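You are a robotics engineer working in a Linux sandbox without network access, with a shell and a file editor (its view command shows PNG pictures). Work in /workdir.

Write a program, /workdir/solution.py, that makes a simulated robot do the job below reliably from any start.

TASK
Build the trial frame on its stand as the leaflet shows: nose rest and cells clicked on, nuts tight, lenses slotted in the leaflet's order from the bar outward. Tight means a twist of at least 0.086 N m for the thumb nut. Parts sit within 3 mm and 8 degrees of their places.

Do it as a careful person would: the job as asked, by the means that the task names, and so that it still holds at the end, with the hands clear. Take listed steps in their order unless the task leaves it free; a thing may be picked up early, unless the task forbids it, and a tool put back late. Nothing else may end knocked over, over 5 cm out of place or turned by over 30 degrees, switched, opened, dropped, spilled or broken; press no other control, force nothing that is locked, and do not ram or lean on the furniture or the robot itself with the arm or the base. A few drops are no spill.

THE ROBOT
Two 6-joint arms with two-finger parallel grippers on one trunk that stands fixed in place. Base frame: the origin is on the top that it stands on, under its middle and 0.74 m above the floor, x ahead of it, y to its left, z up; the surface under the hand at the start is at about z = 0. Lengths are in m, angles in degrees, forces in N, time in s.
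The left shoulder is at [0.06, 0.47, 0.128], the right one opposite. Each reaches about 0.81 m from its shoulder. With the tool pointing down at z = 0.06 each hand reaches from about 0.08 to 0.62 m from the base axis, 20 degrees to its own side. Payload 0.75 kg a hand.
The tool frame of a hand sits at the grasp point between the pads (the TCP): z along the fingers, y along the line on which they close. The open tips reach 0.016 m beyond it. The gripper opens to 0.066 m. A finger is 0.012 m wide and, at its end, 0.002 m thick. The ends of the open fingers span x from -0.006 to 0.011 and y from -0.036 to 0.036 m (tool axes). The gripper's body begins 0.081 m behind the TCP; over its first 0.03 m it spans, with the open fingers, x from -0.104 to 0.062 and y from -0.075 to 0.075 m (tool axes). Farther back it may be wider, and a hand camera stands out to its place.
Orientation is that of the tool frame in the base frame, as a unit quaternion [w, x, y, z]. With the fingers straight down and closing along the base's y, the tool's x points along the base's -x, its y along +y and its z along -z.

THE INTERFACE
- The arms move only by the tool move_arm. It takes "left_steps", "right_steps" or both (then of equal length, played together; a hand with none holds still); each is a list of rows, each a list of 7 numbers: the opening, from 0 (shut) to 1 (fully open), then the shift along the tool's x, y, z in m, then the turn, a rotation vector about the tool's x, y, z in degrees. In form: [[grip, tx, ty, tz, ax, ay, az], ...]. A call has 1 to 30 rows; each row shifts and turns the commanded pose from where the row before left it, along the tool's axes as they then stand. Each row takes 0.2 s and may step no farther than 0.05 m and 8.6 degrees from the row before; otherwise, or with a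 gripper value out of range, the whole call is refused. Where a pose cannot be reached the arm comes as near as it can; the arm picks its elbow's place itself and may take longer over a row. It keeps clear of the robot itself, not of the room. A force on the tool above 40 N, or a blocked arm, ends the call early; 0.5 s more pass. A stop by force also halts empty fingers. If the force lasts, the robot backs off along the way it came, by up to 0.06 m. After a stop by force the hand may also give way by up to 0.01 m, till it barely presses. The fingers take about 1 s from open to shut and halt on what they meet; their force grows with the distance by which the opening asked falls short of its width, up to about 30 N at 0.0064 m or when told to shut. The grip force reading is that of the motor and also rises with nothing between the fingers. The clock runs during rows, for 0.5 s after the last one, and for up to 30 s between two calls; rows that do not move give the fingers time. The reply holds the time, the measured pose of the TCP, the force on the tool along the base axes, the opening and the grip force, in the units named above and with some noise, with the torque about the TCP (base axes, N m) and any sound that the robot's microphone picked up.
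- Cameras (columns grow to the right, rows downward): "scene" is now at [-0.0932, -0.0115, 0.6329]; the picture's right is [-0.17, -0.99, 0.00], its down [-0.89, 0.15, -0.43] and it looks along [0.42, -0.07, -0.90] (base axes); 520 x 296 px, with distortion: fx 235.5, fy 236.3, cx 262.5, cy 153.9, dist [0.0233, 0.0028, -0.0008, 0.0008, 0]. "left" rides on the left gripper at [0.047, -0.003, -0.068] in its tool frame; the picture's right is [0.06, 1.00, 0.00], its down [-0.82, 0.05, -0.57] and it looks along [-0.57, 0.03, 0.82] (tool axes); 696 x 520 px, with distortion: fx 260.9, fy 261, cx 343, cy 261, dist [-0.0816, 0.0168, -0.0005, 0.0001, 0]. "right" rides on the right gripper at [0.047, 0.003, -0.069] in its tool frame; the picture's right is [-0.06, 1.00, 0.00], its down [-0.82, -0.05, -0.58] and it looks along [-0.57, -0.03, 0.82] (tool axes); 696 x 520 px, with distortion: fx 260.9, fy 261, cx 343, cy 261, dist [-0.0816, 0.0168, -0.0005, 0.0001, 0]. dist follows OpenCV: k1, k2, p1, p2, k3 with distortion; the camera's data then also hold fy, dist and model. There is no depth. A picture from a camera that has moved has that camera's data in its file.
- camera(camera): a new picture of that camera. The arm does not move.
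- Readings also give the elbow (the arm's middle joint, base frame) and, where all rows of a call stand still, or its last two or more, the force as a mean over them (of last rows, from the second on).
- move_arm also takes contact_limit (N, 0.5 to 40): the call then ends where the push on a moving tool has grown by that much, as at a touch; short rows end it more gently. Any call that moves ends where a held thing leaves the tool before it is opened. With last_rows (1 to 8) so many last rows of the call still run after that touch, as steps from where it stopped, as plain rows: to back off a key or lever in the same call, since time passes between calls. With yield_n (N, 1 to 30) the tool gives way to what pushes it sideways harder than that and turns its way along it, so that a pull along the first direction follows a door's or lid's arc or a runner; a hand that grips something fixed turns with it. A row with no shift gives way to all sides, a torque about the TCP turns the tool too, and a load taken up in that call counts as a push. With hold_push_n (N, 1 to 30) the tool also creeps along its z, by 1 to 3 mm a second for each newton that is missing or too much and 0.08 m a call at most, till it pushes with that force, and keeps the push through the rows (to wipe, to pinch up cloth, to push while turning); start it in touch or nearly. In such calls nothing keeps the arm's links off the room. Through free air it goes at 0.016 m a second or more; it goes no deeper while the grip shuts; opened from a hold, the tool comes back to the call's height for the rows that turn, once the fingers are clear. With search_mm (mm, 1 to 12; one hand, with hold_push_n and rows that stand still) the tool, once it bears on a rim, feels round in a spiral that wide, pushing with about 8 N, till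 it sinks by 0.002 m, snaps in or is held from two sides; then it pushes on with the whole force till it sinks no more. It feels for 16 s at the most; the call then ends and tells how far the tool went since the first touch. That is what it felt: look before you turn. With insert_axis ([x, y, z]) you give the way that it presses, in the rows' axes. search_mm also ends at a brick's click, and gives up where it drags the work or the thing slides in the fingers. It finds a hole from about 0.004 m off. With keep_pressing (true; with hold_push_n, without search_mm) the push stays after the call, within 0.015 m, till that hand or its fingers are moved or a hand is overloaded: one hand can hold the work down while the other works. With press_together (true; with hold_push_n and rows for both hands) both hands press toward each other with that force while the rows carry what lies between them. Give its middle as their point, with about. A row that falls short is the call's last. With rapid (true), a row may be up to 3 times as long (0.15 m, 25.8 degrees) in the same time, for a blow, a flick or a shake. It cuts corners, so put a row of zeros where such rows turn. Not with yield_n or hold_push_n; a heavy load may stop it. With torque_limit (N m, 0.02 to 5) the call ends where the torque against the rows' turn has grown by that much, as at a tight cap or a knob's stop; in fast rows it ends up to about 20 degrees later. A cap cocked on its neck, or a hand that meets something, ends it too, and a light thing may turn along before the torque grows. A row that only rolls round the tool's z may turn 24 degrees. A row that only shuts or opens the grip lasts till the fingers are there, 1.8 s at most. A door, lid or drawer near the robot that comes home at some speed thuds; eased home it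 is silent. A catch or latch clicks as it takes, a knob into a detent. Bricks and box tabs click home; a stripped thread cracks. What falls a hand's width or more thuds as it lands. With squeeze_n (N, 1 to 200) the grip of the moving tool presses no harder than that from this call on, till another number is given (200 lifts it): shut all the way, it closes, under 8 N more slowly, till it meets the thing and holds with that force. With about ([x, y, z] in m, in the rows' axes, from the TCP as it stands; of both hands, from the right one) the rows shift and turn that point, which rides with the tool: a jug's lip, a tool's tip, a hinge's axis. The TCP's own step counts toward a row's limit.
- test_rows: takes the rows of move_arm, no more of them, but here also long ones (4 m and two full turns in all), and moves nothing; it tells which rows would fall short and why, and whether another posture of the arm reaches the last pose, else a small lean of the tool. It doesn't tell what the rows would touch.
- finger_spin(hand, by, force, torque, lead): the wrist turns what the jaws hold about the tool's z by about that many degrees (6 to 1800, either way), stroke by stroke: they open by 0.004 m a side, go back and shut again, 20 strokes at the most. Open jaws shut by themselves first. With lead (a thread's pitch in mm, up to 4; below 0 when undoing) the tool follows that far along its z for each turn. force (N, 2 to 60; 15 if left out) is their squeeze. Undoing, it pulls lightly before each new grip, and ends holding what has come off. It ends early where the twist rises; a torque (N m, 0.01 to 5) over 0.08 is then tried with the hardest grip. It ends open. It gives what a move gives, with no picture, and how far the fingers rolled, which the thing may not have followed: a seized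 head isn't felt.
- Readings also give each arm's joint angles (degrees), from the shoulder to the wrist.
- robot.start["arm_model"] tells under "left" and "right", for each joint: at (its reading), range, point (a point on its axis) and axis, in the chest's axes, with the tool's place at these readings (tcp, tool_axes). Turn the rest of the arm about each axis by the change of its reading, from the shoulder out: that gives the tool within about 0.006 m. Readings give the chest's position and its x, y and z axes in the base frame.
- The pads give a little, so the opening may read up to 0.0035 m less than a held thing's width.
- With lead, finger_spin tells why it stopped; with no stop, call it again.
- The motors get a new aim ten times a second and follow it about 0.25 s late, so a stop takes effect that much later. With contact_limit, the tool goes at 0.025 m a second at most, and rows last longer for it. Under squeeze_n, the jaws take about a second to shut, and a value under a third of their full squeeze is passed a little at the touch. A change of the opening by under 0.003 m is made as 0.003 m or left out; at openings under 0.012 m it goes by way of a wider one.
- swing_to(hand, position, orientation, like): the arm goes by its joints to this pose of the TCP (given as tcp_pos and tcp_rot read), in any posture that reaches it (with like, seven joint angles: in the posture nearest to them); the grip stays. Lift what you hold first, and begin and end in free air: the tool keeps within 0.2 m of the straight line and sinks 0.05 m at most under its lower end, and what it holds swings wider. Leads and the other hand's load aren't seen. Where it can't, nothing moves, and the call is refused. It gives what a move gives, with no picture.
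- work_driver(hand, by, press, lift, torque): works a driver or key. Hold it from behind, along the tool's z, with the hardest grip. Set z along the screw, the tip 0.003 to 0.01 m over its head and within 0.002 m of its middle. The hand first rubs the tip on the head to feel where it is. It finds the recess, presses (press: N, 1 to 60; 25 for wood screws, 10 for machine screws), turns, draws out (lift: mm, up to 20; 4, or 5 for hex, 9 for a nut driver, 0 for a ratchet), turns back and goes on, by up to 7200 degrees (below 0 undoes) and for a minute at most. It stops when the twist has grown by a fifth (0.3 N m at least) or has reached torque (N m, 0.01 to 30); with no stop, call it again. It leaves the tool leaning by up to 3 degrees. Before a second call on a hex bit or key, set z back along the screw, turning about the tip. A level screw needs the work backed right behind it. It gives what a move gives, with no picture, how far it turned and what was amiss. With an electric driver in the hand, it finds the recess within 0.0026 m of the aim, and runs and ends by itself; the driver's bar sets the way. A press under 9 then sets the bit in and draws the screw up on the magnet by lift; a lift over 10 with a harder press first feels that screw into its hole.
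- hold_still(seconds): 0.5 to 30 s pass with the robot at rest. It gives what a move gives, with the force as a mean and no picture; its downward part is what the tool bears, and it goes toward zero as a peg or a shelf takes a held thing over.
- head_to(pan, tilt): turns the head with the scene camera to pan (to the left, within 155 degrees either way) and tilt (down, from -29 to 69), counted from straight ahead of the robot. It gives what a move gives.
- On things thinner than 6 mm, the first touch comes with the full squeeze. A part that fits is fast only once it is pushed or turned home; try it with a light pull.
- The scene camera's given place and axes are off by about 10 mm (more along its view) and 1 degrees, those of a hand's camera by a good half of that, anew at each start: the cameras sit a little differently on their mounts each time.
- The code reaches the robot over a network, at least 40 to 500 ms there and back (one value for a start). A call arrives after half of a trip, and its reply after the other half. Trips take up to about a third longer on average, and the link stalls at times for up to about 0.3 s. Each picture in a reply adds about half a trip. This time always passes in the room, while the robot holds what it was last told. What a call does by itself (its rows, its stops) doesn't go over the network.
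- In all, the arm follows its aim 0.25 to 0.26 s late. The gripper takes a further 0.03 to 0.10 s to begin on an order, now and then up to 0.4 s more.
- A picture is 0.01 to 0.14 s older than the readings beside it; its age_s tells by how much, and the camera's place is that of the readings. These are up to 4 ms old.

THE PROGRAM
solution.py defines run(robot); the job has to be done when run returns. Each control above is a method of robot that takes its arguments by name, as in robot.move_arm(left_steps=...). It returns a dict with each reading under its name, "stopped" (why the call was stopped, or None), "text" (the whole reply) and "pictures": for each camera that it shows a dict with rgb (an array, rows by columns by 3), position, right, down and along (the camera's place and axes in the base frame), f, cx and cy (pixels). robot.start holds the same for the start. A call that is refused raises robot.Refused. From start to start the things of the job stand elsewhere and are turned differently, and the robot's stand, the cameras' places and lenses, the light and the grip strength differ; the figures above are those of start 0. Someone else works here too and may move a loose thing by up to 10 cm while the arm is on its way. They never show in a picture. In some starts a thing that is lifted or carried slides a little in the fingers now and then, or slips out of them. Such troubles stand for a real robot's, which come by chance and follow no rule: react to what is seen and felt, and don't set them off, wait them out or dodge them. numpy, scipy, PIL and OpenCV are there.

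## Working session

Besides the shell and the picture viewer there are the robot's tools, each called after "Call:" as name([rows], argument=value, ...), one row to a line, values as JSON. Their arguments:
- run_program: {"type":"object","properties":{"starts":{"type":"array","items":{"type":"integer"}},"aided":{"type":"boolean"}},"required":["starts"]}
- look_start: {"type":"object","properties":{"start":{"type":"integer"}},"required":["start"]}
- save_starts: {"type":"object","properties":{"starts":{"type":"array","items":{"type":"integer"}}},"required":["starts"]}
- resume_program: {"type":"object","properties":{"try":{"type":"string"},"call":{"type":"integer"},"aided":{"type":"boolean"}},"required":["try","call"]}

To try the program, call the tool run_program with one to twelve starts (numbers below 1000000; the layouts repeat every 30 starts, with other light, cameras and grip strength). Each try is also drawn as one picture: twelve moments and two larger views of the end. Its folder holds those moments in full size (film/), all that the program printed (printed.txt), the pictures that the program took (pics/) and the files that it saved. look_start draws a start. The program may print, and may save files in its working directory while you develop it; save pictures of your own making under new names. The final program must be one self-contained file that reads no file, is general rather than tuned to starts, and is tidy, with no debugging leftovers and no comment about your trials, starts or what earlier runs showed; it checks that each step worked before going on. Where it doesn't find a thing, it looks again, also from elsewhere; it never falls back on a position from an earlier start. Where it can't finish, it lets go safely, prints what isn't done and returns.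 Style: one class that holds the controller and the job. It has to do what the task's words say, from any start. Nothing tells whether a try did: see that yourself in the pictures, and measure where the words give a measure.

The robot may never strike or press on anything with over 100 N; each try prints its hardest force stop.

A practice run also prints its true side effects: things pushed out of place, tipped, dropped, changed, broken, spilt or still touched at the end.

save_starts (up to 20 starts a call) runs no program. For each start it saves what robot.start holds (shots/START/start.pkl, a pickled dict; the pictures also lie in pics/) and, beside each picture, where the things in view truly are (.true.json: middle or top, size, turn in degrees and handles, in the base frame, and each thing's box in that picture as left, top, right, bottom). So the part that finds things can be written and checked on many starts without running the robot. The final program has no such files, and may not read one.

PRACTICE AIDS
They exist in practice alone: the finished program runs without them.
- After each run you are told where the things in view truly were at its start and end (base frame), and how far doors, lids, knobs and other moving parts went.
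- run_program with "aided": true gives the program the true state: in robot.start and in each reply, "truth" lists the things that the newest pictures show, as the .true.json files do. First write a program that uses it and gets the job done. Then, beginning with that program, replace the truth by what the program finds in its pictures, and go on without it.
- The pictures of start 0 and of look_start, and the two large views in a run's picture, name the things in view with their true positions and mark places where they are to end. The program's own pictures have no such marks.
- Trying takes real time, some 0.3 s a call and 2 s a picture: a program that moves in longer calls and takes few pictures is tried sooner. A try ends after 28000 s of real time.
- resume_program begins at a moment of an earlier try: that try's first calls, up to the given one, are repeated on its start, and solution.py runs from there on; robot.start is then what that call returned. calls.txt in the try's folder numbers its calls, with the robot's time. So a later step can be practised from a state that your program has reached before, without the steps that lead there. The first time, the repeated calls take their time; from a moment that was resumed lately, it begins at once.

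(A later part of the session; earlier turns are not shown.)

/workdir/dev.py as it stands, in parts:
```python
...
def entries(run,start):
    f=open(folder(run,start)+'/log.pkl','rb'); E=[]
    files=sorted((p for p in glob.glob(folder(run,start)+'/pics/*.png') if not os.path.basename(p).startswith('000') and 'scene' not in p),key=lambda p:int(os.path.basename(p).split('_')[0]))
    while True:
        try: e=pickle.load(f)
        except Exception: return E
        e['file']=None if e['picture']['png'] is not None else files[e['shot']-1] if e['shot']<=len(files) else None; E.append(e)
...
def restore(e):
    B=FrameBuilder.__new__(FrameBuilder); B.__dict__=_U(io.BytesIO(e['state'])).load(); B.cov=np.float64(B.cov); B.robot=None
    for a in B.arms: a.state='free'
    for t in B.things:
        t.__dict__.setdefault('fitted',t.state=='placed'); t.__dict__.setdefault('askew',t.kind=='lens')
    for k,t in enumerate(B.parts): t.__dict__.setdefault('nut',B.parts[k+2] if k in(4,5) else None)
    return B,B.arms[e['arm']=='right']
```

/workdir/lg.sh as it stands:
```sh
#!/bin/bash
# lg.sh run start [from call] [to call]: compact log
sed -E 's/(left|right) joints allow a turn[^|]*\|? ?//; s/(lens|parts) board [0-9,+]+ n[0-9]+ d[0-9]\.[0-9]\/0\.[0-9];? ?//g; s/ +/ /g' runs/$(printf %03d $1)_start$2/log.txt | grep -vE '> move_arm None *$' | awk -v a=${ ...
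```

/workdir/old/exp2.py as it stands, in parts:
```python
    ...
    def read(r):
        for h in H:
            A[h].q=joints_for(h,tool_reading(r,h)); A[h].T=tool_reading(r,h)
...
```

Call:
run_program(starts=[98,101,102,104,105,286,108,113,107,114,127,109], aided=true)

```text
start 98: the program ran to its end; ended at 1694 s after 1131 calls; force stops 0; side effects: none; picture: runs/037_start98/film.png
truly, at the start (base frame, m): trial frame stand middle [0.236, 0.029, 0.041], turned 174.0 degrees; bridge bar middle [0.38, -0.212, 0.032], turned -84.0 degrees; side arm middle [0.288, 0.328, 0.033], turned -81.0 degrees; side arm middle [0.294, 0.29, 0.033], turned -81.0 degrees; minus sphere lens middle [0.31, -0.218, 0.038], turned -84.0 degrees; plus sphere lens middle [0.244, -0.162, 0.038], turned -84.0 degrees; minus cylinder lens middle [0.257, -0.285, 0.038], turned -84.0 degrees; plus cylinder lens middle [0.304, -0.156, 0.038], turned -84.0 degrees; filter lens middle [0.25, -0.224, 0.038], turned -84.0 degrees; prism lens middle [0.316, -0.279, 0.038], turned -84.0 degrees; nose rest middle [0.224, 0.2, 0.016], turned 82.0 degrees; lens cell middle [0.38, 0.159, 0.028], turned -3.0 degrees; thumb nut middle [0.337, 0.258, 0.014], turned 23.0 degrees; lens cell middle [0.312, 0.195, 0.042], turned -81.0 degrees; thumb nut middle [0.303, 0.254, 0.014], turned -26.0 degrees; trial lens board middle [0.318, -0.219, 0.012], turned -84.0 degrees
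truly, at the end (base frame, m): trial frame stand middle [0.233, 0.013, 0.041], turned 174.0 degrees; bridge bar middle [0.236, 0.043, 0.076], turned 174.0 degrees; side arm middle [0.16, -0.014, 0.067], turned 174.0 degrees; side arm middle [0.299, -0.028, 0.067], turned 174.0 degrees; minus sphere lens middle [0.267, 0.052, 0.051], turned 174.0 degrees; plus sphere lens middle [0.203, 0.059, 0.051], turned 174.0 degrees; minus cylinder lens middle [0.268, 0.059, 0.051], turned 174.0 degrees; plus cylinder lens middle [0.204, 0.066, 0.051], turned 174.0 degrees; filter lens middle [0.271, 0.066, 0.051], turned 174.0 degrees; prism lens middle [0.205, 0.072, 0.051], turned 174.0 degrees; nose rest middle [0.235, 0.037, 0.062], turned 175.0 degrees; lens cell middle [0.205, 0.057, 0.048], turned 174.0 degrees; thumb nut middle [0.166, 0.05, 0.086], turned -13.0 degrees; lens cell middle [0.269, 0.051, 0.048], turned 174.0 degrees; thumb nut middle [0.305, 0.036, 0.086], turned -19.0 degrees; orange t-shirt middle [0.302, 0.487, 0.028], its own corners (two of the hem, then the upper outer ends) [[0.239, 0.505, 0.002], [0.268, 0.418, 0.002], [0.298, 0.391, 0.001], [0.258, 0.569, 0.001]], the middle of its top edge [0.402, 0.466, 0.002], 20% lying open

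start 101: the program ran to its end; ended at 1805 s after 1053 calls; force stops 0; side effects: none; picture: runs/037_start101/film.png
truly, at the start (base frame, m): trial frame stand middle [0.328, 0.013, 0.041], turned -90.0 degrees; bridge bar middle [0.388, -0.208, 0.032], turned -92.0 degrees; side arm middle [0.321, 0.333, 0.033], turned -90.0 degrees; side arm middle [0.321, 0.295, 0.033], turned -90.0 degrees; minus sphere lens middle [0.319, -0.204, 0.038], turned -92.0 degrees; plus sphere lens middle [0.261, -0.14, 0.038], turned -92.0 degrees; minus cylinder lens middle [0.257, -0.264, 0.038], turned -92.0 degrees; plus cylinder lens middle [0.321, -0.142, 0.038], turned -92.0 degrees; filter lens middle [0.259, -0.202, 0.038], turned -92.0 degrees; prism lens middle [0.317, -0.266, 0.038], turned -92.0 degrees; nose rest middle [0.236, 0.241, 0.014], turned 12.0 degrees; lens cell middle [0.375, 0.164, 0.02], turned -108.0 degrees; thumb nut middle [0.412, 0.237, 0.014], turned 28.0 degrees; lens cell middle [0.323, 0.198, 0.042], turned -90.0 degrees; thumb nut middle [0.32, 0.139, 0.006], turned 112.0 degrees; trial lens board middle [0.326, -0.206, 0.012], turned -92.0 degrees
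truly, at the end (base frame, m): trial frame stand middle [0.329, 0.013, 0.041], turned -90.0 degrees; bridge bar middle [0.299, 0.013, 0.076], turned -90.0 degrees; side arm middle [0.363, -0.057, 0.067], turned -90.0 degrees; side arm middle [0.363, 0.083, 0.067], turned -90.0 degrees; minus sphere lens middle [0.286, 0.043, 0.051], turned -89.0 degrees; plus sphere lens middle [0.287, -0.017, 0.051], turned -90.0 degrees; minus cylinder lens middle [0.279, 0.046, 0.051], turned -89.0 degrees; plus cylinder lens middle [0.279, -0.02, 0.051], turned -90.0 degrees; filter lens middle [0.272, 0.043, 0.051], turned -89.0 degrees; prism lens middle [0.273, -0.02, 0.051], turned -90.0 degrees; nose rest middle [0.305, 0.013, 0.062], turned -89.0 degrees; lens cell middle [0.288, -0.019, 0.048], turned -90.0 degrees; thumb nut middle [0.299, 0.083, 0.086], turned -4.0 degrees; lens cell middle [0.287, 0.045, 0.048], turned -89.0 degrees; thumb nut middle [0.3, -0.057, 0.086], turned 162.0 degrees; orange t-shirt middle [0.302, 0.487, 0.028], its own corners (two of the hem, then the upper outer ends) [[0.239, 0.505, 0.002], [0.267, 0.418, 0.002], [0.298, 0.391, 0.001], [0.258, 0.569, 0.001]], the middle of its top edge [0.401, 0.466, 0.002], 20% lying open

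start 102: the program ran to its end; ended at 1762 s after 1082 calls; force stops 0; side effects: none; picture: runs/037_start102/film.png
truly, at the start (base frame, m): trial frame stand middle [0.309, 0.013, 0.041], turned -10.0 degrees; bridge bar middle [0.384, -0.207, 0.032], turned -90.0 degrees; side arm middle [0.479, 0.326, 0.012], turned -91.0 degrees; side arm middle [0.321, 0.297, 0.033], turned -93.0 degrees; minus sphere lens middle [0.314, -0.205, 0.038], turned -90.0 degrees; plus sphere lens middle [0.254, -0.143, 0.038], turned -90.0 degrees; minus cylinder lens middle [0.254, -0.267, 0.038], turned -90.0 degrees; plus cylinder lens middle [0.314, -0.143, 0.038], turned -90.0 degrees; filter lens middle [0.254, -0.205, 0.038], turned -90.0 degrees; prism lens middle [0.314, -0.267, 0.038], turned -90.0 degrees; nose rest middle [0.397, 0.252, 0.016], turned -104.0 degrees; lens cell middle [0.383, 0.197, 0.042], turned -93.0 degrees; thumb nut middle [0.221, 0.253, 0.014], turned -152.0 degrees; lens cell middle [0.294, 0.183, 0.028], turned -20.0 degrees; thumb nut middle [0.356, 0.141, 0.007], turned 1.0 degrees; trial lens board middle [0.322, -0.207, 0.012], turned -90.0 degrees
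truly, at the end (base frame, m): trial frame stand middle [0.31, 0.015, 0.041], turned -10.0 degrees; bridge bar middle [0.305, -0.014, 0.076], turned -10.0 degrees; side arm middle [0.385, 0.037, 0.067], turned -10.0 degrees; side arm middle [0.247, 0.061, 0.067], turned -10.0 degrees; minus sphere lens middle [0.27, -0.021, 0.051], turned -9.0 degrees; plus sphere lens middle [0.333, -0.032, 0.051], turned -9.0 degrees; minus cylinder lens middle [0.269, -0.028, 0.051], turned -9.0 degrees; plus cylinder lens middle [0.333, -0.039, 0.051], turned -9.0 degrees; filter lens middle [0.268, -0.035, 0.051], turned -9.0 degrees; prism lens middle [0.334, -0.046, 0.051], turned -9.0 degrees; nose rest middle [0.307, -0.008, 0.062], turned -11.0 degrees; lens cell middle [0.272, -0.02, 0.048], turned -9.0 degrees; thumb nut middle [0.236, -0.002, 0.086], turned 12.0 degrees; lens cell middle [0.335, -0.031, 0.048], turned -9.0 degrees; thumb nut middle [0.375, -0.026, 0.086], turned 167.0 degrees; orange t-shirt middle [0.302, 0.487, 0.028], its own corners (two of the hem, then the upper outer ends) [[0.239, 0.505, 0.002], [0.268, 0.418, 0.002], [0.298, 0.391, 0.001], [0.258, 0.569, 0.001]], the middle of its top edge [0.402, 0.466, 0.002], 20% lying open

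start 104: the program ran to its end; ended at 1739 s after 1206 calls; force stops 0; side effects: none; picture: runs/037_start104/film.png
truly, at the start (base frame, m): trial frame stand middle [0.307, 0.017, 0.041], turned -86.0 degrees; bridge bar middle [0.41, -0.221, 0.032], turned -89.0 degrees; side arm middle [0.321, 0.333, 0.033], turned -90.0 degrees; side arm middle [0.321, 0.295, 0.033], turned -90.0 degrees; minus sphere lens middle [0.34, -0.22, 0.038], turned -89.0 degrees; plus sphere lens middle [0.279, -0.159, 0.038], turned -89.0 degrees; minus cylinder lens middle [0.28, -0.283, 0.038], turned -89.0 degrees; plus cylinder lens middle [0.339, -0.158, 0.038], turned -89.0 degrees; filter lens middle [0.28, -0.221, 0.038], turned -89.0 degrees; prism lens middle [0.34, -0.282, 0.038], turned -89.0 degrees; nose rest middle [0.247, 0.204, 0.016], turned 131.0 degrees; lens cell middle [0.382, 0.25, 0.028], turned 107.0 degrees; thumb nut middle [0.319, 0.267, 0.014], turned -91.0 degrees; lens cell middle [0.338, 0.15, 0.018], turned -64.0 degrees; thumb nut middle [0.266, 0.141, 0.007], turned -2.0 degrees; trial lens board middle [0.348, -0.222, 0.012], turned -89.0 degrees
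truly, at the end (base frame, m): trial frame stand middle [0.307, 0.017, 0.041], turned -86.0 degrees; bridge bar middle [0.278, 0.015, 0.076], turned -86.0 degrees; side arm middle [0.346, -0.051, 0.067], turned -87.0 degrees; side arm middle [0.337, 0.088, 0.067], turned -86.0 degrees; minus sphere lens middle [0.263, 0.045, 0.051], turned -86.0 degrees; plus sphere lens middle [0.267, -0.016, 0.051], turned -86.0 degrees; minus cylinder lens middle [0.256, 0.044, 0.051], turned -86.0 degrees; plus cylinder lens middle [0.26, -0.02, 0.051], turned -86.0 degrees; filter lens middle [0.249, 0.044, 0.051], turned -86.0 degrees; prism lens middle [0.254, -0.021, 0.051], turned -86.0 degrees; nose rest middle [0.284, 0.015, 0.062], turned -87.0 degrees; lens cell middle [0.264, 0.046, 0.048], turned -86.0 degrees; thumb nut middle [0.273, 0.084, 0.086], turned 68.0 degrees; lens cell middle [0.268, -0.018, 0.048], turned -86.0 degrees; thumb nut middle [0.283, -0.055, 0.086], turned 50.0 degrees; orange t-shirt middle [0.302, 0.487, 0.028], its own corners (two of the hem, then the upper outer ends) [[0.239, 0.505, 0.002], [0.268, 0.418, 0.002], [0.298, 0.391, 0.001], [0.258, 0.569, 0.001]], the middle of its top edge [0.402, 0.466, 0.002], 20% lying open

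start 105: the program ran to its end; ended at 1702 s after 1091 calls; force stops 0; side effects: none; picture: runs/037_start105/film.png
truly, at the start (base frame, m): trial frame stand middle [0.294, 0.003, 0.041], turned 3.0 degrees; bridge bar middle [0.387, -0.204, 0.032], turned -90.0 degrees; side arm middle [0.316, 0.333, 0.033], turned -92.0 degrees; side arm middle [0.314, 0.295, 0.033], turned -92.0 degrees; minus sphere lens middle [0.317, -0.202, 0.038], turned -90.0 degrees; plus sphere lens middle [0.257, -0.139, 0.038], turned -90.0 degrees; minus cylinder lens middle [0.256, -0.263, 0.038], turned -90.0 degrees; plus cylinder lens middle [0.317, -0.14, 0.038], turned -90.0 degrees; filter lens middle [0.257, -0.201, 0.038], turned -90.0 degrees; prism lens middle [0.316, -0.264, 0.038], turned -90.0 degrees; nose rest middle [0.255, 0.16, 0.014], turned -159.0 degrees; lens cell middle [0.392, 0.249, 0.028], turned 92.0 degrees; thumb nut middle [0.326, 0.226, 0.014], turned -138.0 degrees; lens cell middle [0.387, 0.137, 0.018], turned 45.0 degrees; thumb nut middle [0.279, 0.252, 0.014], turned -92.0 degrees; frame parts board middle [0.314, 0.253, 0.035], turned -92.0 degrees
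truly, at the end (base frame, m): trial frame stand middle [0.294, 0.005, 0.041], turned 3.0 degrees; bridge bar middle [0.296, -0.025, 0.076], turned 3.0 degrees; side arm middle [0.362, 0.043, 0.067], turned 3.0 degrees; side arm middle [0.223, 0.036, 0.067], turned 3.0 degrees; minus sphere lens middle [0.266, -0.039, 0.051], turned 4.0 degrees; plus sphere lens middle [0.328, -0.036, 0.051], turned 3.0 degrees; minus cylinder lens middle [0.266, -0.046, 0.051], turned 4.0 degrees; plus cylinder lens middle [0.33, -0.043, 0.051], turned 3.0 degrees; filter lens middle [0.264, -0.053, 0.051], turned 3.0 degrees; prism lens middle [0.33, -0.05, 0.051], turned 3.0 degrees; nose rest middle [0.296, -0.019, 0.062], turned 2.0 degrees; lens cell middle [0.264, -0.038, 0.048], turned 4.0 degrees; thumb nut middle [0.366, -0.021, 0.086], turned -173.0 degrees; lens cell middle [0.328, -0.035, 0.048], turned 3.0 degrees; thumb nut middle [0.226, -0.028, 0.086], turned -86.0 degrees; orange t-shirt middle [0.302, 0.487, 0.028], its own corners (two of the hem, then the upper outer ends) [[0.239, 0.505, 0.002], [0.267, 0.418, 0.002], [0.298, 0.391, 0.001], [0.258, 0.569, 0.001]], the middle of its top edge [0.401, 0.466, 0.002], 20% lying open

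start 286: the program ran to its end; ended at 1533 s after 1099 calls; force stops 0; side effects: none; picture: runs/037_start286/film.png
truly, at the start (base frame, m): trial frame stand middle [0.291, 0.031, 0.041], turned 91.0 degrees; bridge bar middle [0.4, -0.195, 0.032], turned -85.0 degrees; side arm middle [0.338, 0.341, 0.033], turned -92.0 degrees; side arm middle [0.337, 0.303, 0.033], turned -92.0 degrees; minus sphere lens middle [0.331, -0.199, 0.038], turned -85.0 degrees; plus sphere lens middle [0.266, -0.142, 0.038], turned -85.0 degrees; minus cylinder lens middle [0.276, -0.265, 0.038], turned -85.0 degrees; plus cylinder lens middle [0.325, -0.137, 0.038], turned -85.0 degrees; filter lens middle [0.271, -0.204, 0.038], turned -85.0 degrees; prism lens middle [0.336, -0.26, 0.038], turned -85.0 degrees; nose rest middle [0.267, 0.197, 0.04], turned -92.0 degrees; lens cell middle [0.401, 0.203, 0.042], turned -92.0 degrees; thumb nut middle [0.298, 0.27, 0.014], turned -52.0 degrees; lens cell middle [0.335, 0.206, 0.042], turned -92.0 degrees; thumb nut middle [0.37, 0.27, 0.014], turned 1.0 degrees; frame parts board middle [0.336, 0.26, 0.035], turned -92.0 degrees
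truly, at the end (base frame, m): trial frame stand middle [0.29, 0.031, 0.041], turned 91.0 degrees; bridge bar middle [0.32, 0.031, 0.076], turned 91.0 degrees; side arm middle [0.258, -0.04, 0.067], turned 91.0 degrees; side arm middle [0.255, 0.1, 0.067], turned 90.0 degrees; minus sphere lens middle [0.333, 0.001, 0.051], turned 91.0 degrees; plus sphere lens middle [0.332, 0.062, 0.051], turned 90.0 degrees; minus cylinder lens middle [0.34, 0.001, 0.051], turned 91.0 degrees; plus cylinder lens middle [0.339, 0.064, 0.051], turned 90.0 degrees; filter lens middle [0.347, 0.001, 0.051], turned 92.0 degrees; prism lens middle [0.346, 0.064, 0.051], turned 91.0 degrees; nose rest middle [0.314, 0.031, 0.062], turned 91.0 degrees; lens cell middle [0.331, 0.063, 0.048], turned 90.0 degrees; thumb nut middle [0.321, -0.039, 0.086], turned -11.0 degrees; lens cell middle [0.332, -0.001, 0.048], turned 91.0 degrees; thumb nut middle [0.319, 0.101, 0.086], turned 57.0 degrees; orange t-shirt middle [0.302, 0.487, 0.028], its own corners (two of the hem, then the upper outer ends) [[0.239, 0.505, 0.002], [0.268, 0.418, 0.002], [0.298, 0.391, 0.001], [0.258, 0.569, 0.001]], the middle of its top edge [0.402, 0.466, 0.002], 20% lying open

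start 108: the program ran to its end; ended at 1890 s after 1092 calls; force stops 0; side effects: none; picture: runs/037_start108/film.png
truly, at the start (base frame, m): trial frame stand middle [0.298, 0.069, 0.041], turned -92.0 degrees; bridge bar middle [0.38, -0.195, 0.032], turned -98.0 degrees; side arm middle [0.324, 0.39, 0.033], turned -94.0 degrees; side arm middle [0.321, 0.352, 0.033], turned -94.0 degrees; minus sphere lens middle [0.311, -0.184, 0.038], turned -98.0 degrees; plus sphere lens middle [0.259, -0.114, 0.038], turned -98.0 degrees; minus cylinder lens middle [0.243, -0.237, 0.038], turned -98.0 degrees; plus cylinder lens middle [0.319, -0.122, 0.038], turned -98.0 degrees; filter lens middle [0.251, -0.176, 0.038], turned -98.0 degrees; prism lens middle [0.303, -0.245, 0.038], turned -98.0 degrees; nose rest middle [0.232, 0.208, 0.012], turned -173.0 degrees; lens cell middle [0.407, 0.296, 0.02], turned -164.0 degrees; lens cell middle [0.307, 0.224, 0.028], turned 54.0 degrees; thumb nut middle [0.285, 0.31, 0.014], turned -94.0 degrees; frame parts board middle [0.32, 0.31, 0.035], turned -94.0 degrees; trial lens board middle [0.318, -0.187, 0.012], turned -98.0 degrees
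truly, at the end (base frame, m): trial frame stand middle [0.298, 0.069, 0.041], turned -92.0 degrees; bridge bar middle [0.269, 0.07, 0.076], turned -92.0 degrees; side arm middle [0.331, -0.002, 0.067], turned -92.0 degrees; side arm middle [0.335, 0.138, 0.067], turned -92.0 degrees; minus sphere lens middle [0.257, 0.101, 0.051], turned -92.0 degrees; plus sphere lens middle [0.255, 0.037, 0.051], turned -92.0 degrees; minus cylinder lens middle [0.25, 0.102, 0.051], turned -92.0 degrees; plus cylinder lens middle [0.248, 0.037, 0.051], turned -92.0 degrees; filter lens middle [0.243, 0.102, 0.051], turned -92.0 degrees; prism lens middle [0.241, 0.041, 0.051], turned -92.0 degrees; nose rest middle [0.275, 0.07, 0.062], turned -92.0 degrees; lens cell middle [0.256, 0.039, 0.048], turned -92.0 degrees; thumb nut middle [0.266, 0.0, 0.086], turned -156.0 degrees; lens cell middle [0.259, 0.103, 0.048], turned -92.0 degrees; thumb nut middle [0.271, 0.14, 0.086], turned -39.0 degrees; orange t-shirt middle [0.302, 0.537, 0.028], its own corners (two of the hem, then the upper outer ends) [[0.239, 0.555, 0.002], [0.268, 0.468, 0.002], [0.298, 0.441, 0.001], [0.258, 0.619, 0.001]], the middle of its top edge [0.402, 0.516, 0.002], 20% lying open

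start 113: the program ran to its end; ended at 1842 s after 1112 calls; force stops 0; side effects: none; picture: runs/037_start113/film.png
truly, at the start (base frame, m): trial frame stand middle [0.272, -0.006, 0.041], turned 4.0 degrees; bridge bar middle [0.384, -0.207, 0.032], turned -90.0 degrees; side arm middle [0.321, 0.333, 0.033], turned -90.0 degrees; side arm middle [0.321, 0.295, 0.033], turned -90.0 degrees; minus sphere lens middle [0.314, -0.205, 0.038], turned -90.0 degrees; plus sphere lens middle [0.254, -0.143, 0.038], turned -90.0 degrees; minus cylinder lens middle [0.254, -0.267, 0.038], turned -90.0 degrees; plus cylinder lens middle [0.314, -0.143, 0.038], turned -90.0 degrees; filter lens middle [0.254, -0.205, 0.038], turned -90.0 degrees; prism lens middle [0.314, -0.267, 0.038], turned -90.0 degrees; nose rest middle [0.338, 0.254, 0.016], turned -180.0 degrees; lens cell middle [0.389, 0.158, 0.02], turned -99.0 degrees; lens cell middle [0.3, 0.125, 0.017], turned -60.0 degrees; thumb nut middle [0.253, 0.131, 0.006], turned -139.0 degrees; trial lens board middle [0.322, -0.207, 0.012], turned -90.0 degrees; frame parts board middle [0.322, 0.253, 0.035], turned -90.0 degrees
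truly, at the end (base frame, m): trial frame stand middle [0.272, -0.004, 0.041], turned 4.0 degrees; bridge bar middle [0.274, -0.033, 0.076], turned 4.0 degrees; side arm middle [0.339, 0.035, 0.067], turned 3.0 degrees; side arm middle [0.2, 0.026, 0.067], turned 3.0 degrees; minus sphere lens middle [0.244, -0.048, 0.051], turned 3.0 degrees; plus sphere lens middle [0.308, -0.044, 0.051], turned 4.0 degrees; minus cylinder lens middle [0.245, -0.055, 0.051], turned 3.0 degrees; plus cylinder lens middle [0.305, -0.051, 0.051], turned 3.0 degrees; filter lens middle [0.244, -0.062, 0.051], turned 3.0 degrees; prism lens middle [0.307, -0.058, 0.051], turned 4.0 degrees; nose rest middle [0.273, -0.028, 0.062], turned 3.0 degrees; lens cell middle [0.243, -0.047, 0.048], turned 3.0 degrees; thumb nut middle [0.204, -0.038, 0.086], turned 63.0 degrees; lens cell middle [0.306, -0.043, 0.048], turned 4.0 degrees; thumb nut middle [0.344, -0.029, 0.086], turned 40.0 degrees; orange t-shirt middle [0.302, 0.487, 0.028], its own corners (two of the hem, then the upper outer ends) [[0.239, 0.505, 0.002], [0.267, 0.418, 0.002], [0.298, 0.391, 0.001], [0.258, 0.569, 0.001]], the middle of its top edge [0.401, 0.466, 0.002], 20% lying open

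start 107: the program ran to its end; ended at 1626 s after 1125 calls; force stops 0; side effects: none; picture: runs/037_start107/film.png
truly, at the start (base frame, m): trial frame stand middle [0.238, 0.028, 0.041], turned -105.0 degrees; bridge bar middle [0.39, -0.213, 0.032], turned -85.0 degrees; side arm middle [0.321, 0.333, 0.033], turned -90.0 degrees; side arm middle [0.321, 0.295, 0.033], turned -90.0 degrees; minus sphere lens middle [0.321, -0.217, 0.038], turned -85.0 degrees; plus sphere lens middle [0.255, -0.16, 0.038], turned -85.0 degrees; minus cylinder lens middle [0.266, -0.284, 0.038], turned -85.0 degrees; plus cylinder lens middle [0.315, -0.155, 0.038], turned -85.0 degrees; filter lens middle [0.261, -0.222, 0.038], turned -85.0 degrees; prism lens middle [0.326, -0.278, 0.038], turned -85.0 degrees; nose rest middle [0.298, 0.176, 0.016], turned -153.0 degrees; lens cell middle [0.354, 0.231, 0.028], turned -95.0 degrees; thumb nut middle [0.247, 0.251, 0.014], turned -90.0 degrees; lens cell middle [0.393, 0.122, 0.02], turned -33.0 degrees; thumb nut middle [0.417, 0.278, 0.014], turned -27.0 degrees; trial lens board middle [0.329, -0.218, 0.012], turned -85.0 degrees
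truly, at the end (base frame, m): trial frame stand middle [0.239, 0.027, 0.041], turned -105.0 degrees; bridge bar middle [0.21, 0.035, 0.076], turned -105.0 degrees; side arm middle [0.254, -0.049, 0.067], turned -105.0 degrees; side arm middle [0.29, 0.087, 0.067], turned -105.0 degrees; minus sphere lens middle [0.206, 0.07, 0.051], turned -105.0 degrees; plus sphere lens middle [0.189, 0.005, 0.051], turned -105.0 degrees; minus cylinder lens middle [0.199, 0.07, 0.051], turned -105.0 degrees; plus cylinder lens middle [0.183, 0.008, 0.051], turned -105.0 degrees; filter lens middle [0.192, 0.072, 0.051], turned -105.0 degrees; prism lens middle [0.177, 0.012, 0.051], turned -105.0 degrees; nose rest middle [0.216, 0.033, 0.062], turned -105.0 degrees; lens cell middle [0.207, 0.069, 0.048], turned -105.0 degrees; thumb nut middle [0.228, 0.102, 0.086], turned -108.0 degrees; lens cell middle [0.191, 0.007, 0.048], turned -105.0 degrees; thumb nut middle [0.192, -0.033, 0.086], turned 76.0 degrees; orange t-shirt middle [0.302, 0.487, 0.028], its own corners (two of the hem, then the upper outer ends) [[0.239, 0.505, 0.002], [0.267, 0.418, 0.002], [0.298, 0.391, 0.001], [0.258, 0.569, 0.001]], the middle of its top edge [0.401, 0.466, 0.002], 20% lying open

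start 114: the program ran to its end; ended at 1380 s after 977 calls; force stops 0; side effects: none; picture: runs/037_start114/film.png
truly, at the start (base frame, m): trial frame stand middle [0.313, 0.022, 0.041], turned -29.0 degrees; bridge bar middle [0.384, -0.207, 0.032], turned -90.0 degrees; side arm middle [0.32, 0.344, 0.033], turned -93.0 degrees; side arm middle [0.405, 0.292, 0.01], turned -87.0 degrees; minus sphere lens middle [0.314, -0.205, 0.038], turned -90.0 degrees; plus sphere lens middle [0.254, -0.143, 0.038], turned -90.0 degrees; minus cylinder lens middle [0.254, -0.267, 0.038], turned -90.0 degrees; plus cylinder lens middle [0.314, -0.143, 0.038], turned -90.0 degrees; filter lens middle [0.254, -0.205, 0.038], turned -90.0 degrees; prism lens middle [0.314, -0.267, 0.038], turned -90.0 degrees; nose rest middle [0.248, 0.201, 0.04], turned -93.0 degrees; lens cell middle [0.382, 0.206, 0.042], turned -93.0 degrees; thumb nut middle [0.239, 0.303, 0.014], turned -169.0 degrees; lens cell middle [0.316, 0.209, 0.042], turned -93.0 degrees; thumb nut middle [0.283, 0.264, 0.014], turned -93.0 degrees; frame parts board middle [0.318, 0.264, 0.035], turned -93.0 degrees
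truly, at the end (base frame, m): trial frame stand middle [0.313, 0.022, 0.041], turned -29.0 degrees; bridge bar middle [0.298, -0.003, 0.076], turned -29.0 degrees; side arm middle [0.268, 0.087, 0.067], turned -30.0 degrees; side arm middle [0.391, 0.017, 0.067], turned -30.0 degrees; minus sphere lens middle [0.263, 0.002, 0.051], turned -29.0 degrees; plus sphere lens middle [0.319, -0.03, 0.051], turned -29.0 degrees; minus cylinder lens middle [0.259, -0.004, 0.051], turned -29.0 degrees; plus cylinder lens middle [0.316, -0.036, 0.051], turned -28.0 degrees; filter lens middle [0.256, -0.009, 0.051], turned -29.0 degrees; prism lens middle [0.311, -0.041, 0.051], turned -29.0 degrees; nose rest middle [0.301, 0.002, 0.062], turned -29.0 degrees; lens cell middle [0.32, -0.029, 0.048], turned -29.0 degrees; thumb nut middle [0.359, -0.038, 0.086], turned 129.0 degrees; lens cell middle [0.265, 0.003, 0.048], turned -29.0 degrees; thumb nut middle [0.237, 0.031, 0.086], turned -124.0 degrees; orange t-shirt middle [0.302, 0.487, 0.028], its own corners (two of the hem, then the upper outer ends) [[0.239, 0.505, 0.002], [0.268, 0.418, 0.002], [0.298, 0.391, 0.001], [0.258, 0.569, 0.001]], the middle of its top edge [0.402, 0.466, 0.002], 20% lying open

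start 127: the program ran to its end; ended at 1534 s after 1105 calls; force stops 0; side effects: none; picture: runs/037_start127/film.png
truly, at the start (base frame, m): trial frame stand middle [0.309, 0.014, 0.041], turned -88.0 degrees; bridge bar middle [0.397, -0.205, 0.032], turned -86.0 degrees; side arm middle [0.321, 0.333, 0.033], turned -90.0 degrees; side arm middle [0.321, 0.295, 0.033], turned -90.0 degrees; minus sphere lens middle [0.327, -0.209, 0.038], turned -86.0 degrees; plus sphere lens middle [0.262, -0.151, 0.038], turned -86.0 degrees; minus cylinder lens middle [0.272, -0.275, 0.038], turned -86.0 degrees; plus cylinder lens middle [0.322, -0.147, 0.038], turned -86.0 degrees; filter lens middle [0.267, -0.213, 0.038], turned -86.0 degrees; prism lens middle [0.331, -0.271, 0.038], turned -86.0 degrees; nose rest middle [0.219, 0.214, 0.012], turned -162.0 degrees; lens cell middle [0.389, 0.198, 0.042], turned -90.0 degrees; thumb nut middle [0.353, 0.137, 0.006], turned 50.0 degrees; lens cell middle [0.275, 0.19, 0.028], turned -128.0 degrees; thumb nut middle [0.287, 0.251, 0.014], turned -90.0 degrees; trial lens board middle [0.335, -0.21, 0.012], turned -86.0 degrees
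truly, at the end (base frame, m): trial frame stand middle [0.31, 0.015, 0.041], turned -88.0 degrees; bridge bar middle [0.28, 0.015, 0.076], turned -88.0 degrees; side arm middle [0.346, -0.053, 0.067], turned -89.0 degrees; side arm middle [0.342, 0.087, 0.067], turned -89.0 degrees; minus sphere lens middle [0.266, 0.045, 0.051], turned -88.0 degrees; plus sphere lens middle [0.268, -0.016, 0.051], turned -88.0 degrees; minus cylinder lens middle [0.259, 0.048, 0.051], turned -88.0 degrees; plus cylinder lens middle [0.261, -0.016, 0.051], turned -88.0 degrees; filter lens middle [0.253, 0.047, 0.051], turned -88.0 degrees; prism lens middle [0.255, -0.017, 0.051], turned -88.0 degrees; nose rest middle [0.286, 0.015, 0.062], turned -89.0 degrees; lens cell middle [0.267, 0.046, 0.048], turned -88.0 degrees; thumb nut middle [0.282, -0.055, 0.086], turned 30.0 degrees; lens cell middle [0.27, -0.017, 0.048], turned -88.0 degrees; thumb nut middle [0.278, 0.085, 0.086], turned -146.0 degrees; orange t-shirt middle [0.302, 0.487, 0.028], its own corners (two of the hem, then the upper outer ends) [[0.239, 0.505, 0.002], [0.267, 0.418, 0.002], [0.298, 0.391, 0.001], [0.258, 0.569, 0.001]], the middle of its top edge [0.401, 0.466, 0.002], 20% lying open

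start 109: the program ran to its end; ended at 1613 s after 1126 calls; force stops 0; side effects: none; picture: runs/037_start109/film.png
truly, at the start (base frame, m): trial frame stand middle [0.335, 0.025, 0.041], turned 5.0 degrees; bridge bar middle [0.392, -0.22, 0.032], turned -91.0 degrees; side arm middle [0.322, 0.338, 0.034], turned -95.0 degrees; side arm middle [0.306, 0.301, 0.033], turned -91.0 degrees; minus sphere lens middle [0.322, -0.216, 0.038], turned -91.0 degrees; plus sphere lens middle [0.263, -0.153, 0.038], turned -91.0 degrees; minus cylinder lens middle [0.26, -0.277, 0.038], turned -91.0 degrees; plus cylinder lens middle [0.323, -0.154, 0.038], turned -91.0 degrees; filter lens middle [0.262, -0.215, 0.038], turned -91.0 degrees; prism lens middle [0.32, -0.278, 0.038], turned -91.0 degrees; nose rest middle [0.313, 0.261, 0.016], turned 93.0 degrees; lens cell middle [0.396, 0.204, 0.028], turned 76.0 degrees; thumb nut middle [0.248, 0.149, 0.007], turned -1.0 degrees; lens cell middle [0.305, 0.204, 0.042], turned -91.0 degrees; thumb nut middle [0.308, 0.137, 0.006], turned -179.0 degrees; trial lens board middle [0.33, -0.218, 0.012], turned -91.0 degrees
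truly, at the end (base frame, m): trial frame stand middle [0.335, 0.026, 0.041], turned 5.0 degrees; bridge bar middle [0.337, -0.003, 0.076], turned 5.0 degrees; side arm middle [0.402, 0.066, 0.067], turned 4.0 degrees; side arm middle [0.262, 0.054, 0.067], turned 5.0 degrees; minus sphere lens middle [0.309, -0.019, 0.051], turned 5.0 degrees; plus sphere lens middle [0.361, -0.014, 0.045], turned 5.0 degrees; minus cylinder lens middle [0.309, -0.026, 0.051], turned 5.0 degrees; plus cylinder lens middle [0.372, -0.019, 0.051], turned 6.0 degrees; filter lens middle [0.309, -0.032, 0.051], turned 5.0 degrees; prism lens middle [0.37, -0.027, 0.051], turned 5.0 degrees; nose rest middle [0.337, 0.003, 0.062], turned 5.0 degrees; lens cell middle [0.37, -0.012, 0.048], turned 5.0 degrees; thumb nut middle [0.407, 0.003, 0.086], turned 51.0 degrees; lens cell middle [0.306, -0.017, 0.048], turned 5.0 degrees; thumb nut middle [0.268, -0.009, 0.086], turned 130.0 degrees; orange t-shirt middle [0.302, 0.487, 0.028], its own corners (two of the hem, then the upper outer ends) [[0.239, 0.505, 0.002], [0.268, 0.418, 0.002], [0.298, 0.391, 0.001], [0.258, 0.569, 0.001]], the middle of its top edge [0.402, 0.466, 0.002], 20% lying open
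```

```bash
cd /workdir; cp -r src old/src_run37; for d in runs/037_*; do echo "== $d $(cat $d/printed.txt | head -3)"; grep -E "SETBACK|LOSE|Traceback|SET_ASIDE|MAKE_WAY|RESEAT|SWING" $d/log.txt | cut -c1-110 | awk '{$2="";print}' | tr '\n' ';'; echo; done
```

```text
== runs/037_start101 

== runs/037_start102 

== runs/037_start104 

== runs/037_start105 

== runs/037_start107 

== runs/037_start108 
1666  SETBACK the right hand does not come into line;
== runs/037_start109 
234  SETBACK the left cell does not go in;430  SETBACK the right side arm has moved;
== runs/037_start113 

== runs/037_start114 

== runs/037_start127 

== runs/037_start286 

== runs/037_start98 
166  SETBACK the nose rest does not show;191  SETBACK the nose rest does not show;
```

```bash
cd /workdir && cat ev.sh; grep -nE "black lens|STRAIGHTEN|CHECK_FRAME" runs/037_start109/log.txt | cut -c1-190 | tail -50
```

```text
#!/bin/bash
# ev.sh run start [from to]: one-line event list
./lg.sh $1 $2 $3 $4 | grep -E "^c[0-9]+ +([A-Z_]{4,}|twists|>)|^[A-Za-z]*Error|^ *File" | grep -vE "PLAN|RECOVER|PARK|SEARCH|snap *$|None stops so far|None (left|right) hand out of reach" | sed -E 's/ grasp.*//; s/ ?\[.*//; s/(PICK|INSERT|LAY_DOWN) (l|r)(eft|ight) /\1 \2 /; s/SETBACK the /!/; s/left /L/g; s/right /R/g; s/side arm/arm/; s/nose rest/nose/; s/ lens//; s/EXAMINE/ex/; s/INSERT/ins/; s/PICK/pk/; s/PUSH_HOME/push/; s/SPIN/run/; s/HAND_OVER/ho/; s/LAY_DOWN/lay/; s/TIGHTEN/tight/; s/STRAIGHTEN/str/; s/(twists [0-9]+).* ([-0-9]+ [-0-9]+ [-0-9]+)$/\1:\2/' | cut -c1-90 | awk '{if($2=="pk"||$2=="ex"||$2=="run"||$2=="tight"||$2=="twists"||$2=="LOSE"||$2=="FIND"){$1=""}; printf "%s;", $0}' | cut -c1-${M:-2500}; echo
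19:    31 c15 SEARCH [bar,red lens,black lens,yellow lens,blue lens,green lens,white lens] [ 330.6 -217. ] 150
25:    53 c21  best black lens 1 0.60 [ 263.5 -150.8   38. ] up [0.1 0.  1. ]
470:  1181 c811 PLAN black lens 8.8s
471:  1181 c811 PICK right black lens grasp[ 0.  0. 38.]z[ 0.  0. -1.]y[0. 1. 0.] [0. 0. 0. 0. 0. 0.] 26.70
472:  1194 c813  #134 R lens board 77,77 n845 d0.6/0.1; black lens 55,55 n116 d0.3/0.6
473:  1196 c815  #135 R lens board 71,70 n961 d0.1/0.0; black lens 44,52 n66 d0.2/0.2
477:  1206 c825  #136 R lens board 72,72 n823 d0.2/0.1; black lens 68,61 n59 d0.2/0.4
478:  1206 c825 PLAN black lens 0.1s
479:  1206 c825 INSERT right black lens [0. 0. 8. 0. 0. 0.] 16.70
480:  1210 c827  #137 R stand 75,75 n297 d1.2/0.1; lens board 72,72 n690 d0.9/0.1; parts board 74,74 n375 d1.0/0.1; black lens 74 n93 d0.3/0.6; right cell 57,57 n395 d1.3/0.5; bar 54,58 n230
481:  1213 c829  #138 R lens board 73,73 n634 d0.5/0.1; stand 79,80 n265 d0.4/0.1; parts board 70,71 n326 d0.9/0.1; black lens 74 n90 d0.2/0.2; right cell 55,57 n455 d0.4/0.2
482:  1219 c835  #139 R stand 80,81 n268 d0.3/0.1; lens board 76,76 n541 d0.3/0.0; parts board 68,69 n304 d0.2/0.0; black lens 62,63 n92 d0.2/0.2; right cell 50,53 n450 d0.3/0.1
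489:  1228 c844  #140 R stand 74,75 n312 d0.4/0.1; lens board 73,73 n637 d0.6/0.1; parts board 69,70 n358 d0.7/0.1; right cell 57,57 n451 d0.4/0.2; black lens 42,43 n47 d0.7/2.3
578:  1422 c989 STRAIGHTEN left cell [0,1]
585:  1461 c1023 STRAIGHTEN left cell [1,2]
589:  1478 c1039 STRAIGHTEN right cell [0,1]
593:  1495 c1055 STRAIGHTEN right cell [1,2]
598:  1518 c1077 CHECK_FRAME
612:  1535 c1084  final black lens True 0.28 156 [ 0.1 -0.2  0.1] 1.24 -18.13
617:  1535 c1084 STRAIGHTEN right cell [0,1]
622:  1567 c1101 STRAIGHTEN right cell [1,2]
626:  1584 c1117 CHECK_FRAME
640:  1598 c1124  final black lens True 0.27 173 [0.5 0.1 0.5] 0.52 -0.33
```

```bash
cd /workdir && sed -n '479,500p;589,650p' runs/037_start109/log.txt | cut -c1-170 | grep -v "final .*\(bar\|nose\|nut\|arm\)"; cat > my/q70.py <<'EOF'
# true roll of each placed lens over the shots (from the middle's offset along the bar)
exec(open('dev.py').read())
TN={'red':'minus sphere lens','black':'plus sphere lens','yellow':'minus cylinder lens','blue':'plus cylinder lens','green':'filter lens','white':'prism lens'}
for a in sys.argv[1:]:
    run,s=map(int,a.split(':')); last={}
    for e in entries(run,s):
        T={x['name']:x for x in e['truth'] or []}; out=[]
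        for c,n in TN.items():
            if n in T and T[n]['centre'][2]>0.043 and T[n]['centre'][2]<0.053 and abs(T[n]['tilt']-last.get(c,-9))>3: last[c]=T[n]['tilt']; out.append(f'{c} {last[c]:.0f}')
        if out: print(e['shot'],e['where'][-3:],out)
EOF
python my/q70.py 37:109
```

```text
  1206 c825 INSERT right black lens [0. 0. 8. 0. 0. 0.] 16.70
  1210 c827  #137 R stand 75,75 n297 d1.2/0.1; lens board 72,72 n690 d0.9/0.1; parts board 74,74 n375 d1.0/0.1; black lens 74 n93 d0.3/0.6; right cell 57,57 n395 d1.3/0.5
  1213 c829  #138 R lens board 73,73 n634 d0.5/0.1; stand 79,80 n265 d0.4/0.1; parts board 70,71 n326 d0.9/0.1; black lens 74 n90 d0.2/0.2; right cell 55,57 n455 d0.4/0.2
  1219 c835  #139 R stand 80,81 n268 d0.3/0.1; lens board 76,76 n541 d0.3/0.0; parts board 68,69 n304 d0.2/0.0; black lens 62,63 n92 d0.2/0.2; right cell 50,53 n450 d0.3/
  1219 c835  aside [0.6 0.5]
  1220 c836  lower 9.41 10.76 [ 8.3 10.1  0.9] [-0.   0.7  0. ]
  1221 c837  lower 6.41 0.94 [3.5 5.4 2.5] [0.7 1.4 0. ]
  1222 c838  lower 5.47 6.23 [-6.6 -9.7 -2. ] [-0.2  0.3  0. ]
  1223 c839  lower 2.47 6.24 [0.6 0.5 1.4] [-0.2  0.3  0. ]
  1224 c840  lower -0.53 -1.18 [4.6 6.3 2.6] [-0.4 -0.   0. ]
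  1228 c844  #140 R stand 74,75 n312 d0.4/0.1; lens board 73,73 n637 d0.6/0.1; parts board 69,70 n358 d0.7/0.1; right cell 57,57 n451 d0.4/0.2; black lens 42,43 n47 d0.7/
  1228 c844  sits True [-0.  -0.7 -0. ] 1.93 [-0.]
  1228 c844 PLAN yellow lens 6.8s
  1228 c844 PICK right yellow lens grasp[ 0.  0. 38.]z[ 0.  0. -1.]y[0. 1. 0.] [0. 0. 0. 0. 0. 0.] 26.70
  1239 c846  #141 R lens board 80,81 n911 d0.7/0.1; yellow lens 73 n116 d0.6/0.2
  1241 c848  #142 R lens board 79,79 n934 d0.2/0.0; yellow lens 73 n134 d0.2/0.3
  1246 c853  aside [0.6]
  1247 c854  lower 0.30 0.21 [0.  1.7 3.2] [ 0.2 -0.1  0. ]
  1249 c856  opening 1.90
  1250 c858  #143 R lens board 81,81 n916 d0.2/0.1; yellow lens 73 n56 d0.1/0.4
  1250 c858 PLAN yellow lens 0.1s
  1250 c858 INSERT right yellow lens [0. 0. 9. 0. 0. 0.] 16.70
  1478 c1039 STRAIGHTEN right cell [0,1]
  1480 c1041  #175 R stand 74,74 n471 d0.4/0.1; lens board 72,72 n619 d0.2/0.1; bar 54,58 n279 d0.4/0.3; right cell 61,57 n179 d0.2/0.4
  1482 c1043  #176 R stand 66,65 n424 d0.2/0.0; lens board 74,74 n644 d0.3/0.0; bar 53,59 n330 d0.2/0.1; right cell 61,60 n203 d0.1/0.1
  1487 c1048  aside [0.5]
  1495 c1055 STRAIGHTEN right cell [1,2]
  1497 c1057  #177 R lens board 71,71 n561 d0.4/0.1; stand 62,62 n384 d0.1/0.1; bar 57,59 n313 d0.2/0.3; right cell 60,61 n199 d0.1/0.3
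  1499 c1059  #178 R lens board 73,73 n580 d0.3/0.0; stand 63,63 n379 d0.3/0.0; bar 58,63 n359 d0.2/0.3; right cell 58,60 n220 d0.4/0.3
  1504 c1064  aside [1.2]
  1510 c1070  aside [1.]
  1518 c1077 CHECK_FRAME
  1522 c1079  #179 R stand 66,65 n325 d0.3/0.1; lens board 75,75 n779 d0.4/0.1; parts board 73,73 n349 d0.2/0.1
  1526 c1081  #180 R parts board 72,73 n434 d0.9/0.1; stand 73,73 n574 d0.8/0.1
  1526 c1081  PARK right
  1535 c1084  #181 L lens board 72,72 n602 d1.0/0.1; stand 71,71 n289 d1.0/0.0
  1535 c1084  final left cell True 0.47 769 [ 0.  -0.4 -0.4] 0.89 0.20
  1535 c1084  final right cell True 0.47 661 [-0.  -0.2 -0.4] 0.78 -0.12
  1535 c1084  final red lens True 0.53 204 [ 0.1 -0.4  0.5] 0.62 8.17
  1535 c1084  final black lens True 0.28 156 [ 0.1 -0.2  0.1] 1.24 -18.13
  1535 c1084  final yellow lens True 0.50 258 [ 0.3 -0.4  0.5] 0.06 5.11
  1535 c1084  final blue lens True 0.57 204 [ 0.5 -0.   0.4] 0.61 4.68
  1535 c1084  final green lens True 0.54 291 [ 0.4 -0.3  0.4] 0.66 4.82
  1535 c1084  final white lens True 0.55 259 [-0.8  0.3  0.4] 0.20 -4.86
  1535 c1084 STRAIGHTEN right cell [0,1]
  1535 c1084  PARK left
  1552 c1087  #182 R stand 67,67 n664 d0.4/0.1; parts board 71,71 n338 d0.4/0.1; bar 57,60 n281 d0.3/0.9; right cell 48,48 n373 d0.7/0.8
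  1554 c1089  #183 R parts board 69,69 n351 d0.2/0.0; stand 66,66 n675 d0.3/0.0; bar 56,57 n224 d0.3/0.1; right cell 48,49 n370 d0.2/0.2
  1559 c1094  aside [0.3]
  1567 c1101 STRAIGHTEN right cell [1,2]
  1569 c1103  #184 R parts board 71,72 n400 d0.6/0.1; stand 61,62 n531 d0.4/0.1; bar 61,63 n190 d0.4/0.4; right cell 48,49 n318 d0.5/0.5
  1571 c1105  #185 R parts board 73,73 n441 d0.3/0.0; stand 59,60 n559 d0.2/0.0; bar 60,62 n176 d0.2/0.1; right cell 47,49 n363 d0.2/0.1
  1576 c1110  aside [0.2]
  1584 c1117 CHECK_FRAME
  1586 c1119  #186 R parts board 73,72 n434 d0.6/0.0; stand 73,72 n580 d0.5/0.0
  1589 c1121  #187 R stand 66,66 n303 d0.4/0.1; lens board 76,75 n768 d0.4/0.1; parts board 73,74 n344 d0.4/0.1
  1589 c1121  PARK right
  1598 c1124  #188 L lens board 71,71 n595 d1.0/0.1; stand 70,70 n294 d0.9/0.1
  1598 c1124  final left cell True 0.46 794 [ 0.  -0.4 -0.2] 0.85 0.14
  1598 c1124  final right cell True 0.46 645 [-0.  -0.2 -0.4] 0.64 -0.31
  1598 c1124  final red lens True 0.54 195 [ 0.2 -0.2  0.2] 0.57 7.75
  1598 c1124  final black lens True 0.27 173 [0.5 0.1 0.5] 0.52 -0.33
  1598 c1124  final yellow lens True 0.54 247 [ 0.4 -0.3  0.4] 0.09 4.85
  1598 c1124  final blue lens True 0.54 208 [ 0.2 -0.1  0.6] 0.59 4.92
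  1598 c1124  final green lens True 0.56 287 [ 0.3 -0.1  0.4] 0.50 4.88
  1598 c1124  final white lens True 0.54 263 [-0.9  0.3  0.5] 0.16 -4.61
  1598 c1124 PARK left
  1612 c1125 PARK right
  1613 c1126 END
133 ['advance', 'insert', 'check_fit'] ['red 3']
140 ['advance', 'insert', 'check_fit'] ['black 61']
148 ['advance', 'insert', 'check_fit'] ['yellow 4']
156 ['advance', 'insert', 'check_fit'] ['blue 4']
163 ['advance', 'insert', 'check_fit'] ['green 4']
170 ['advance', 'insert', 'check_fit'] ['white 5']
175 ['come_down_on', 'see_seat', 'see'] ['red 8']
```

```bash
cd /workdir && cat c.sh; ./c.sh 37 109 834 844 330; python v.py 37 109 139 140 186 187 188 >/dev/null 2>&1; cat v.py | head -30
```

```text
#!/bin/bash
# c.sh run start from to [width]: very compact log
W=${5:-140} ./lg.sh $1 $2 $3 $4 | grep -vE "PLAN|RECOVER|PARK|None stops so far|None (left|right) hand out of reach" | sed -E 's/stand [0-9,]+ n[0-9]+ d[0-4]\.[0-9.\/]+; ?//; s/^c[0-9]+ +(lower|press|aside)/\1/; s/\[0\. 0\. 0\. 0\. 0\. 0\.\] //; s/ -?0\. ?\]/]/g' | awk '/^(lower|press|aside)/{printf "%s; ",$0; next} {print}'
c835 #139 R black lens 62,63 n92 d0.2/0.2; right cell 50,53 n450 d0.3/0.1
aside [0.6 0.5]; lower 9.41 10.76 [ 8.3 10.1 0.9] [-0. 0.7]; lower 6.41 0.94 [3.5 5.4 2.5] [0.7 1.4]; lower 5.47 6.23 [-6.6 -9.7 -2. ] [-0.2 0.3]; lower 2.47 6.24 [0.6 0.5 1.4] [-0.2 0.3]; lower -0.53 -1.18 [4.6 6.3 2.6] [-0.4 -0.]; c844 #140 R right cell 57,57 n451 d0.4/0.2; black lens 42,43 n47 d0.7/2.3
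c844 sits True [-0. -0.7] 1.93 [-0.]
c844 PICK right yellow lens grasp[ 0. 0. 38.]z[ 0. 0. -1.]y[0. 1.] 26.70
# v.py run start shots... : pictures with the models after replaying the look; prints the truth of things on the stand
exec(open('dev.py').read())
run,s=int(sys.argv[1]),int(sys.argv[2]); E={e['shot']:e for e in entries(run,s)}; ims=[]
TN={'bridge bar':'bar','lens cell':'cell','thumb nut':'nut','nose rest':'nose rest','side arm':'side arm','minus sphere lens':'red lens','plus sphere lens':'black lens','minus cylinder lens':'yellow lens','plus cylinder lens':'blue lens','filter lens':'green lens','prism lens':'white lens'}
Z=float(os.environ.get('Z',1.3)); box_=[int(x) for x in os.environ.get('BOX','150,20,550,330').split(',')]
for a in sys.argv[3:]:
    e=E[int(a.rstrip('r'))]; B,arm=restore(e); p=pic(e); v=B.snap(arm,p)
    if a[-1]!='r':
        B.track_plates(v)
        for t in B.parts:
            if t.state in('held','placed'): B.track(v,t)
    items=[] if a[-1]=='r' else [(t.shape,B.place_of(t),B.sight(v,t,B.place_of(t))[1]) for t in B.things if t.state!='unseen' and B.in_view(v,t)>0 and (t in B.parts or os.environ.get('P'))]
    im=draw(p['rgb'],v,items,Z,flip=False); x0,y0,x1,y1=[int(k*Z) for k in box_]; im=np.ascontiguousarray(im[y0:y1,x0:x1][::-1,::-1]); cv2.putText(im,a,(3,14),0,0.5,(255,0,255),1); ims.append(im)
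    T=e['truth'] or []; S=[t for t in T if t['name']=='trial frame stand']
    if S and os.environ.get('T','1')=='1':
        S=turn_z(S[0]['yaw'],np.array(S[0]['centre'])*(1000,1000,0)); o=[]
        for t in T:
            if t['name'] in TN:
                c=carry(inv(S),np.array(t['centre'])*1000)
                if abs(c[0])<100 and abs(c[1])<90: o.append(f"{TN[t['name']]} {(c-SHAPES[TN[t['name']]].middle-(0,-30,76)).round().astype(int)} y{wrap(t['yaw']-yaw_of(S)):.0f} t{t['tilt']}")
        print(a,'; '.join(o))
tile(ims,width=int(os.environ.get('WIDTH',1600)))
```

```bash
cd /workdir && BOX=200,60,500,330 Z=1.7 python v.py 37 109 139r 140r 186r 187r 188r 181r | grep -oE "^[0-9]+r|black lens [^;]*" | tr '\n' ' '; python - <<'EOF'
exec(open('dev.py').read())
for e in entries(37,109):
    if e['shot'] in(139,140):
        B,a=restore(e); print(a.q)
EOF
sed -n 836,846p runs/037_start109/calls.txt | cut -c1-200
```

```text
139r black lens [ 33 -12 -14] y0 t1 140r black lens [ 22 -12 -42] y1 t61 186r black lens [ 22 -12 -42] y0 t61 187r black lens [ 22 -12 -42] y0 t61 188r black lens [ 22 -12 -42] y0 t61 181r black lens [ 22 -12 -42] y0 t61 [54.45 45.81 40.92  1.99 94.29 49.56]
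[ 54.6   47.4   33.35   1.71 100.24  49.83]
836 1220.0 s move_arm
837 1221.0 s move_arm
838 1222.0 s move_arm
839 1223.0 s move_arm
840 1223.9 s move_arm
841 1224.7 s move_arm
842 1226.1 s move_arm
843 1227.9 s move_arm
844 1228.0 s camera
845 1238.8 s move_arm
846 1238.9 s camera
```

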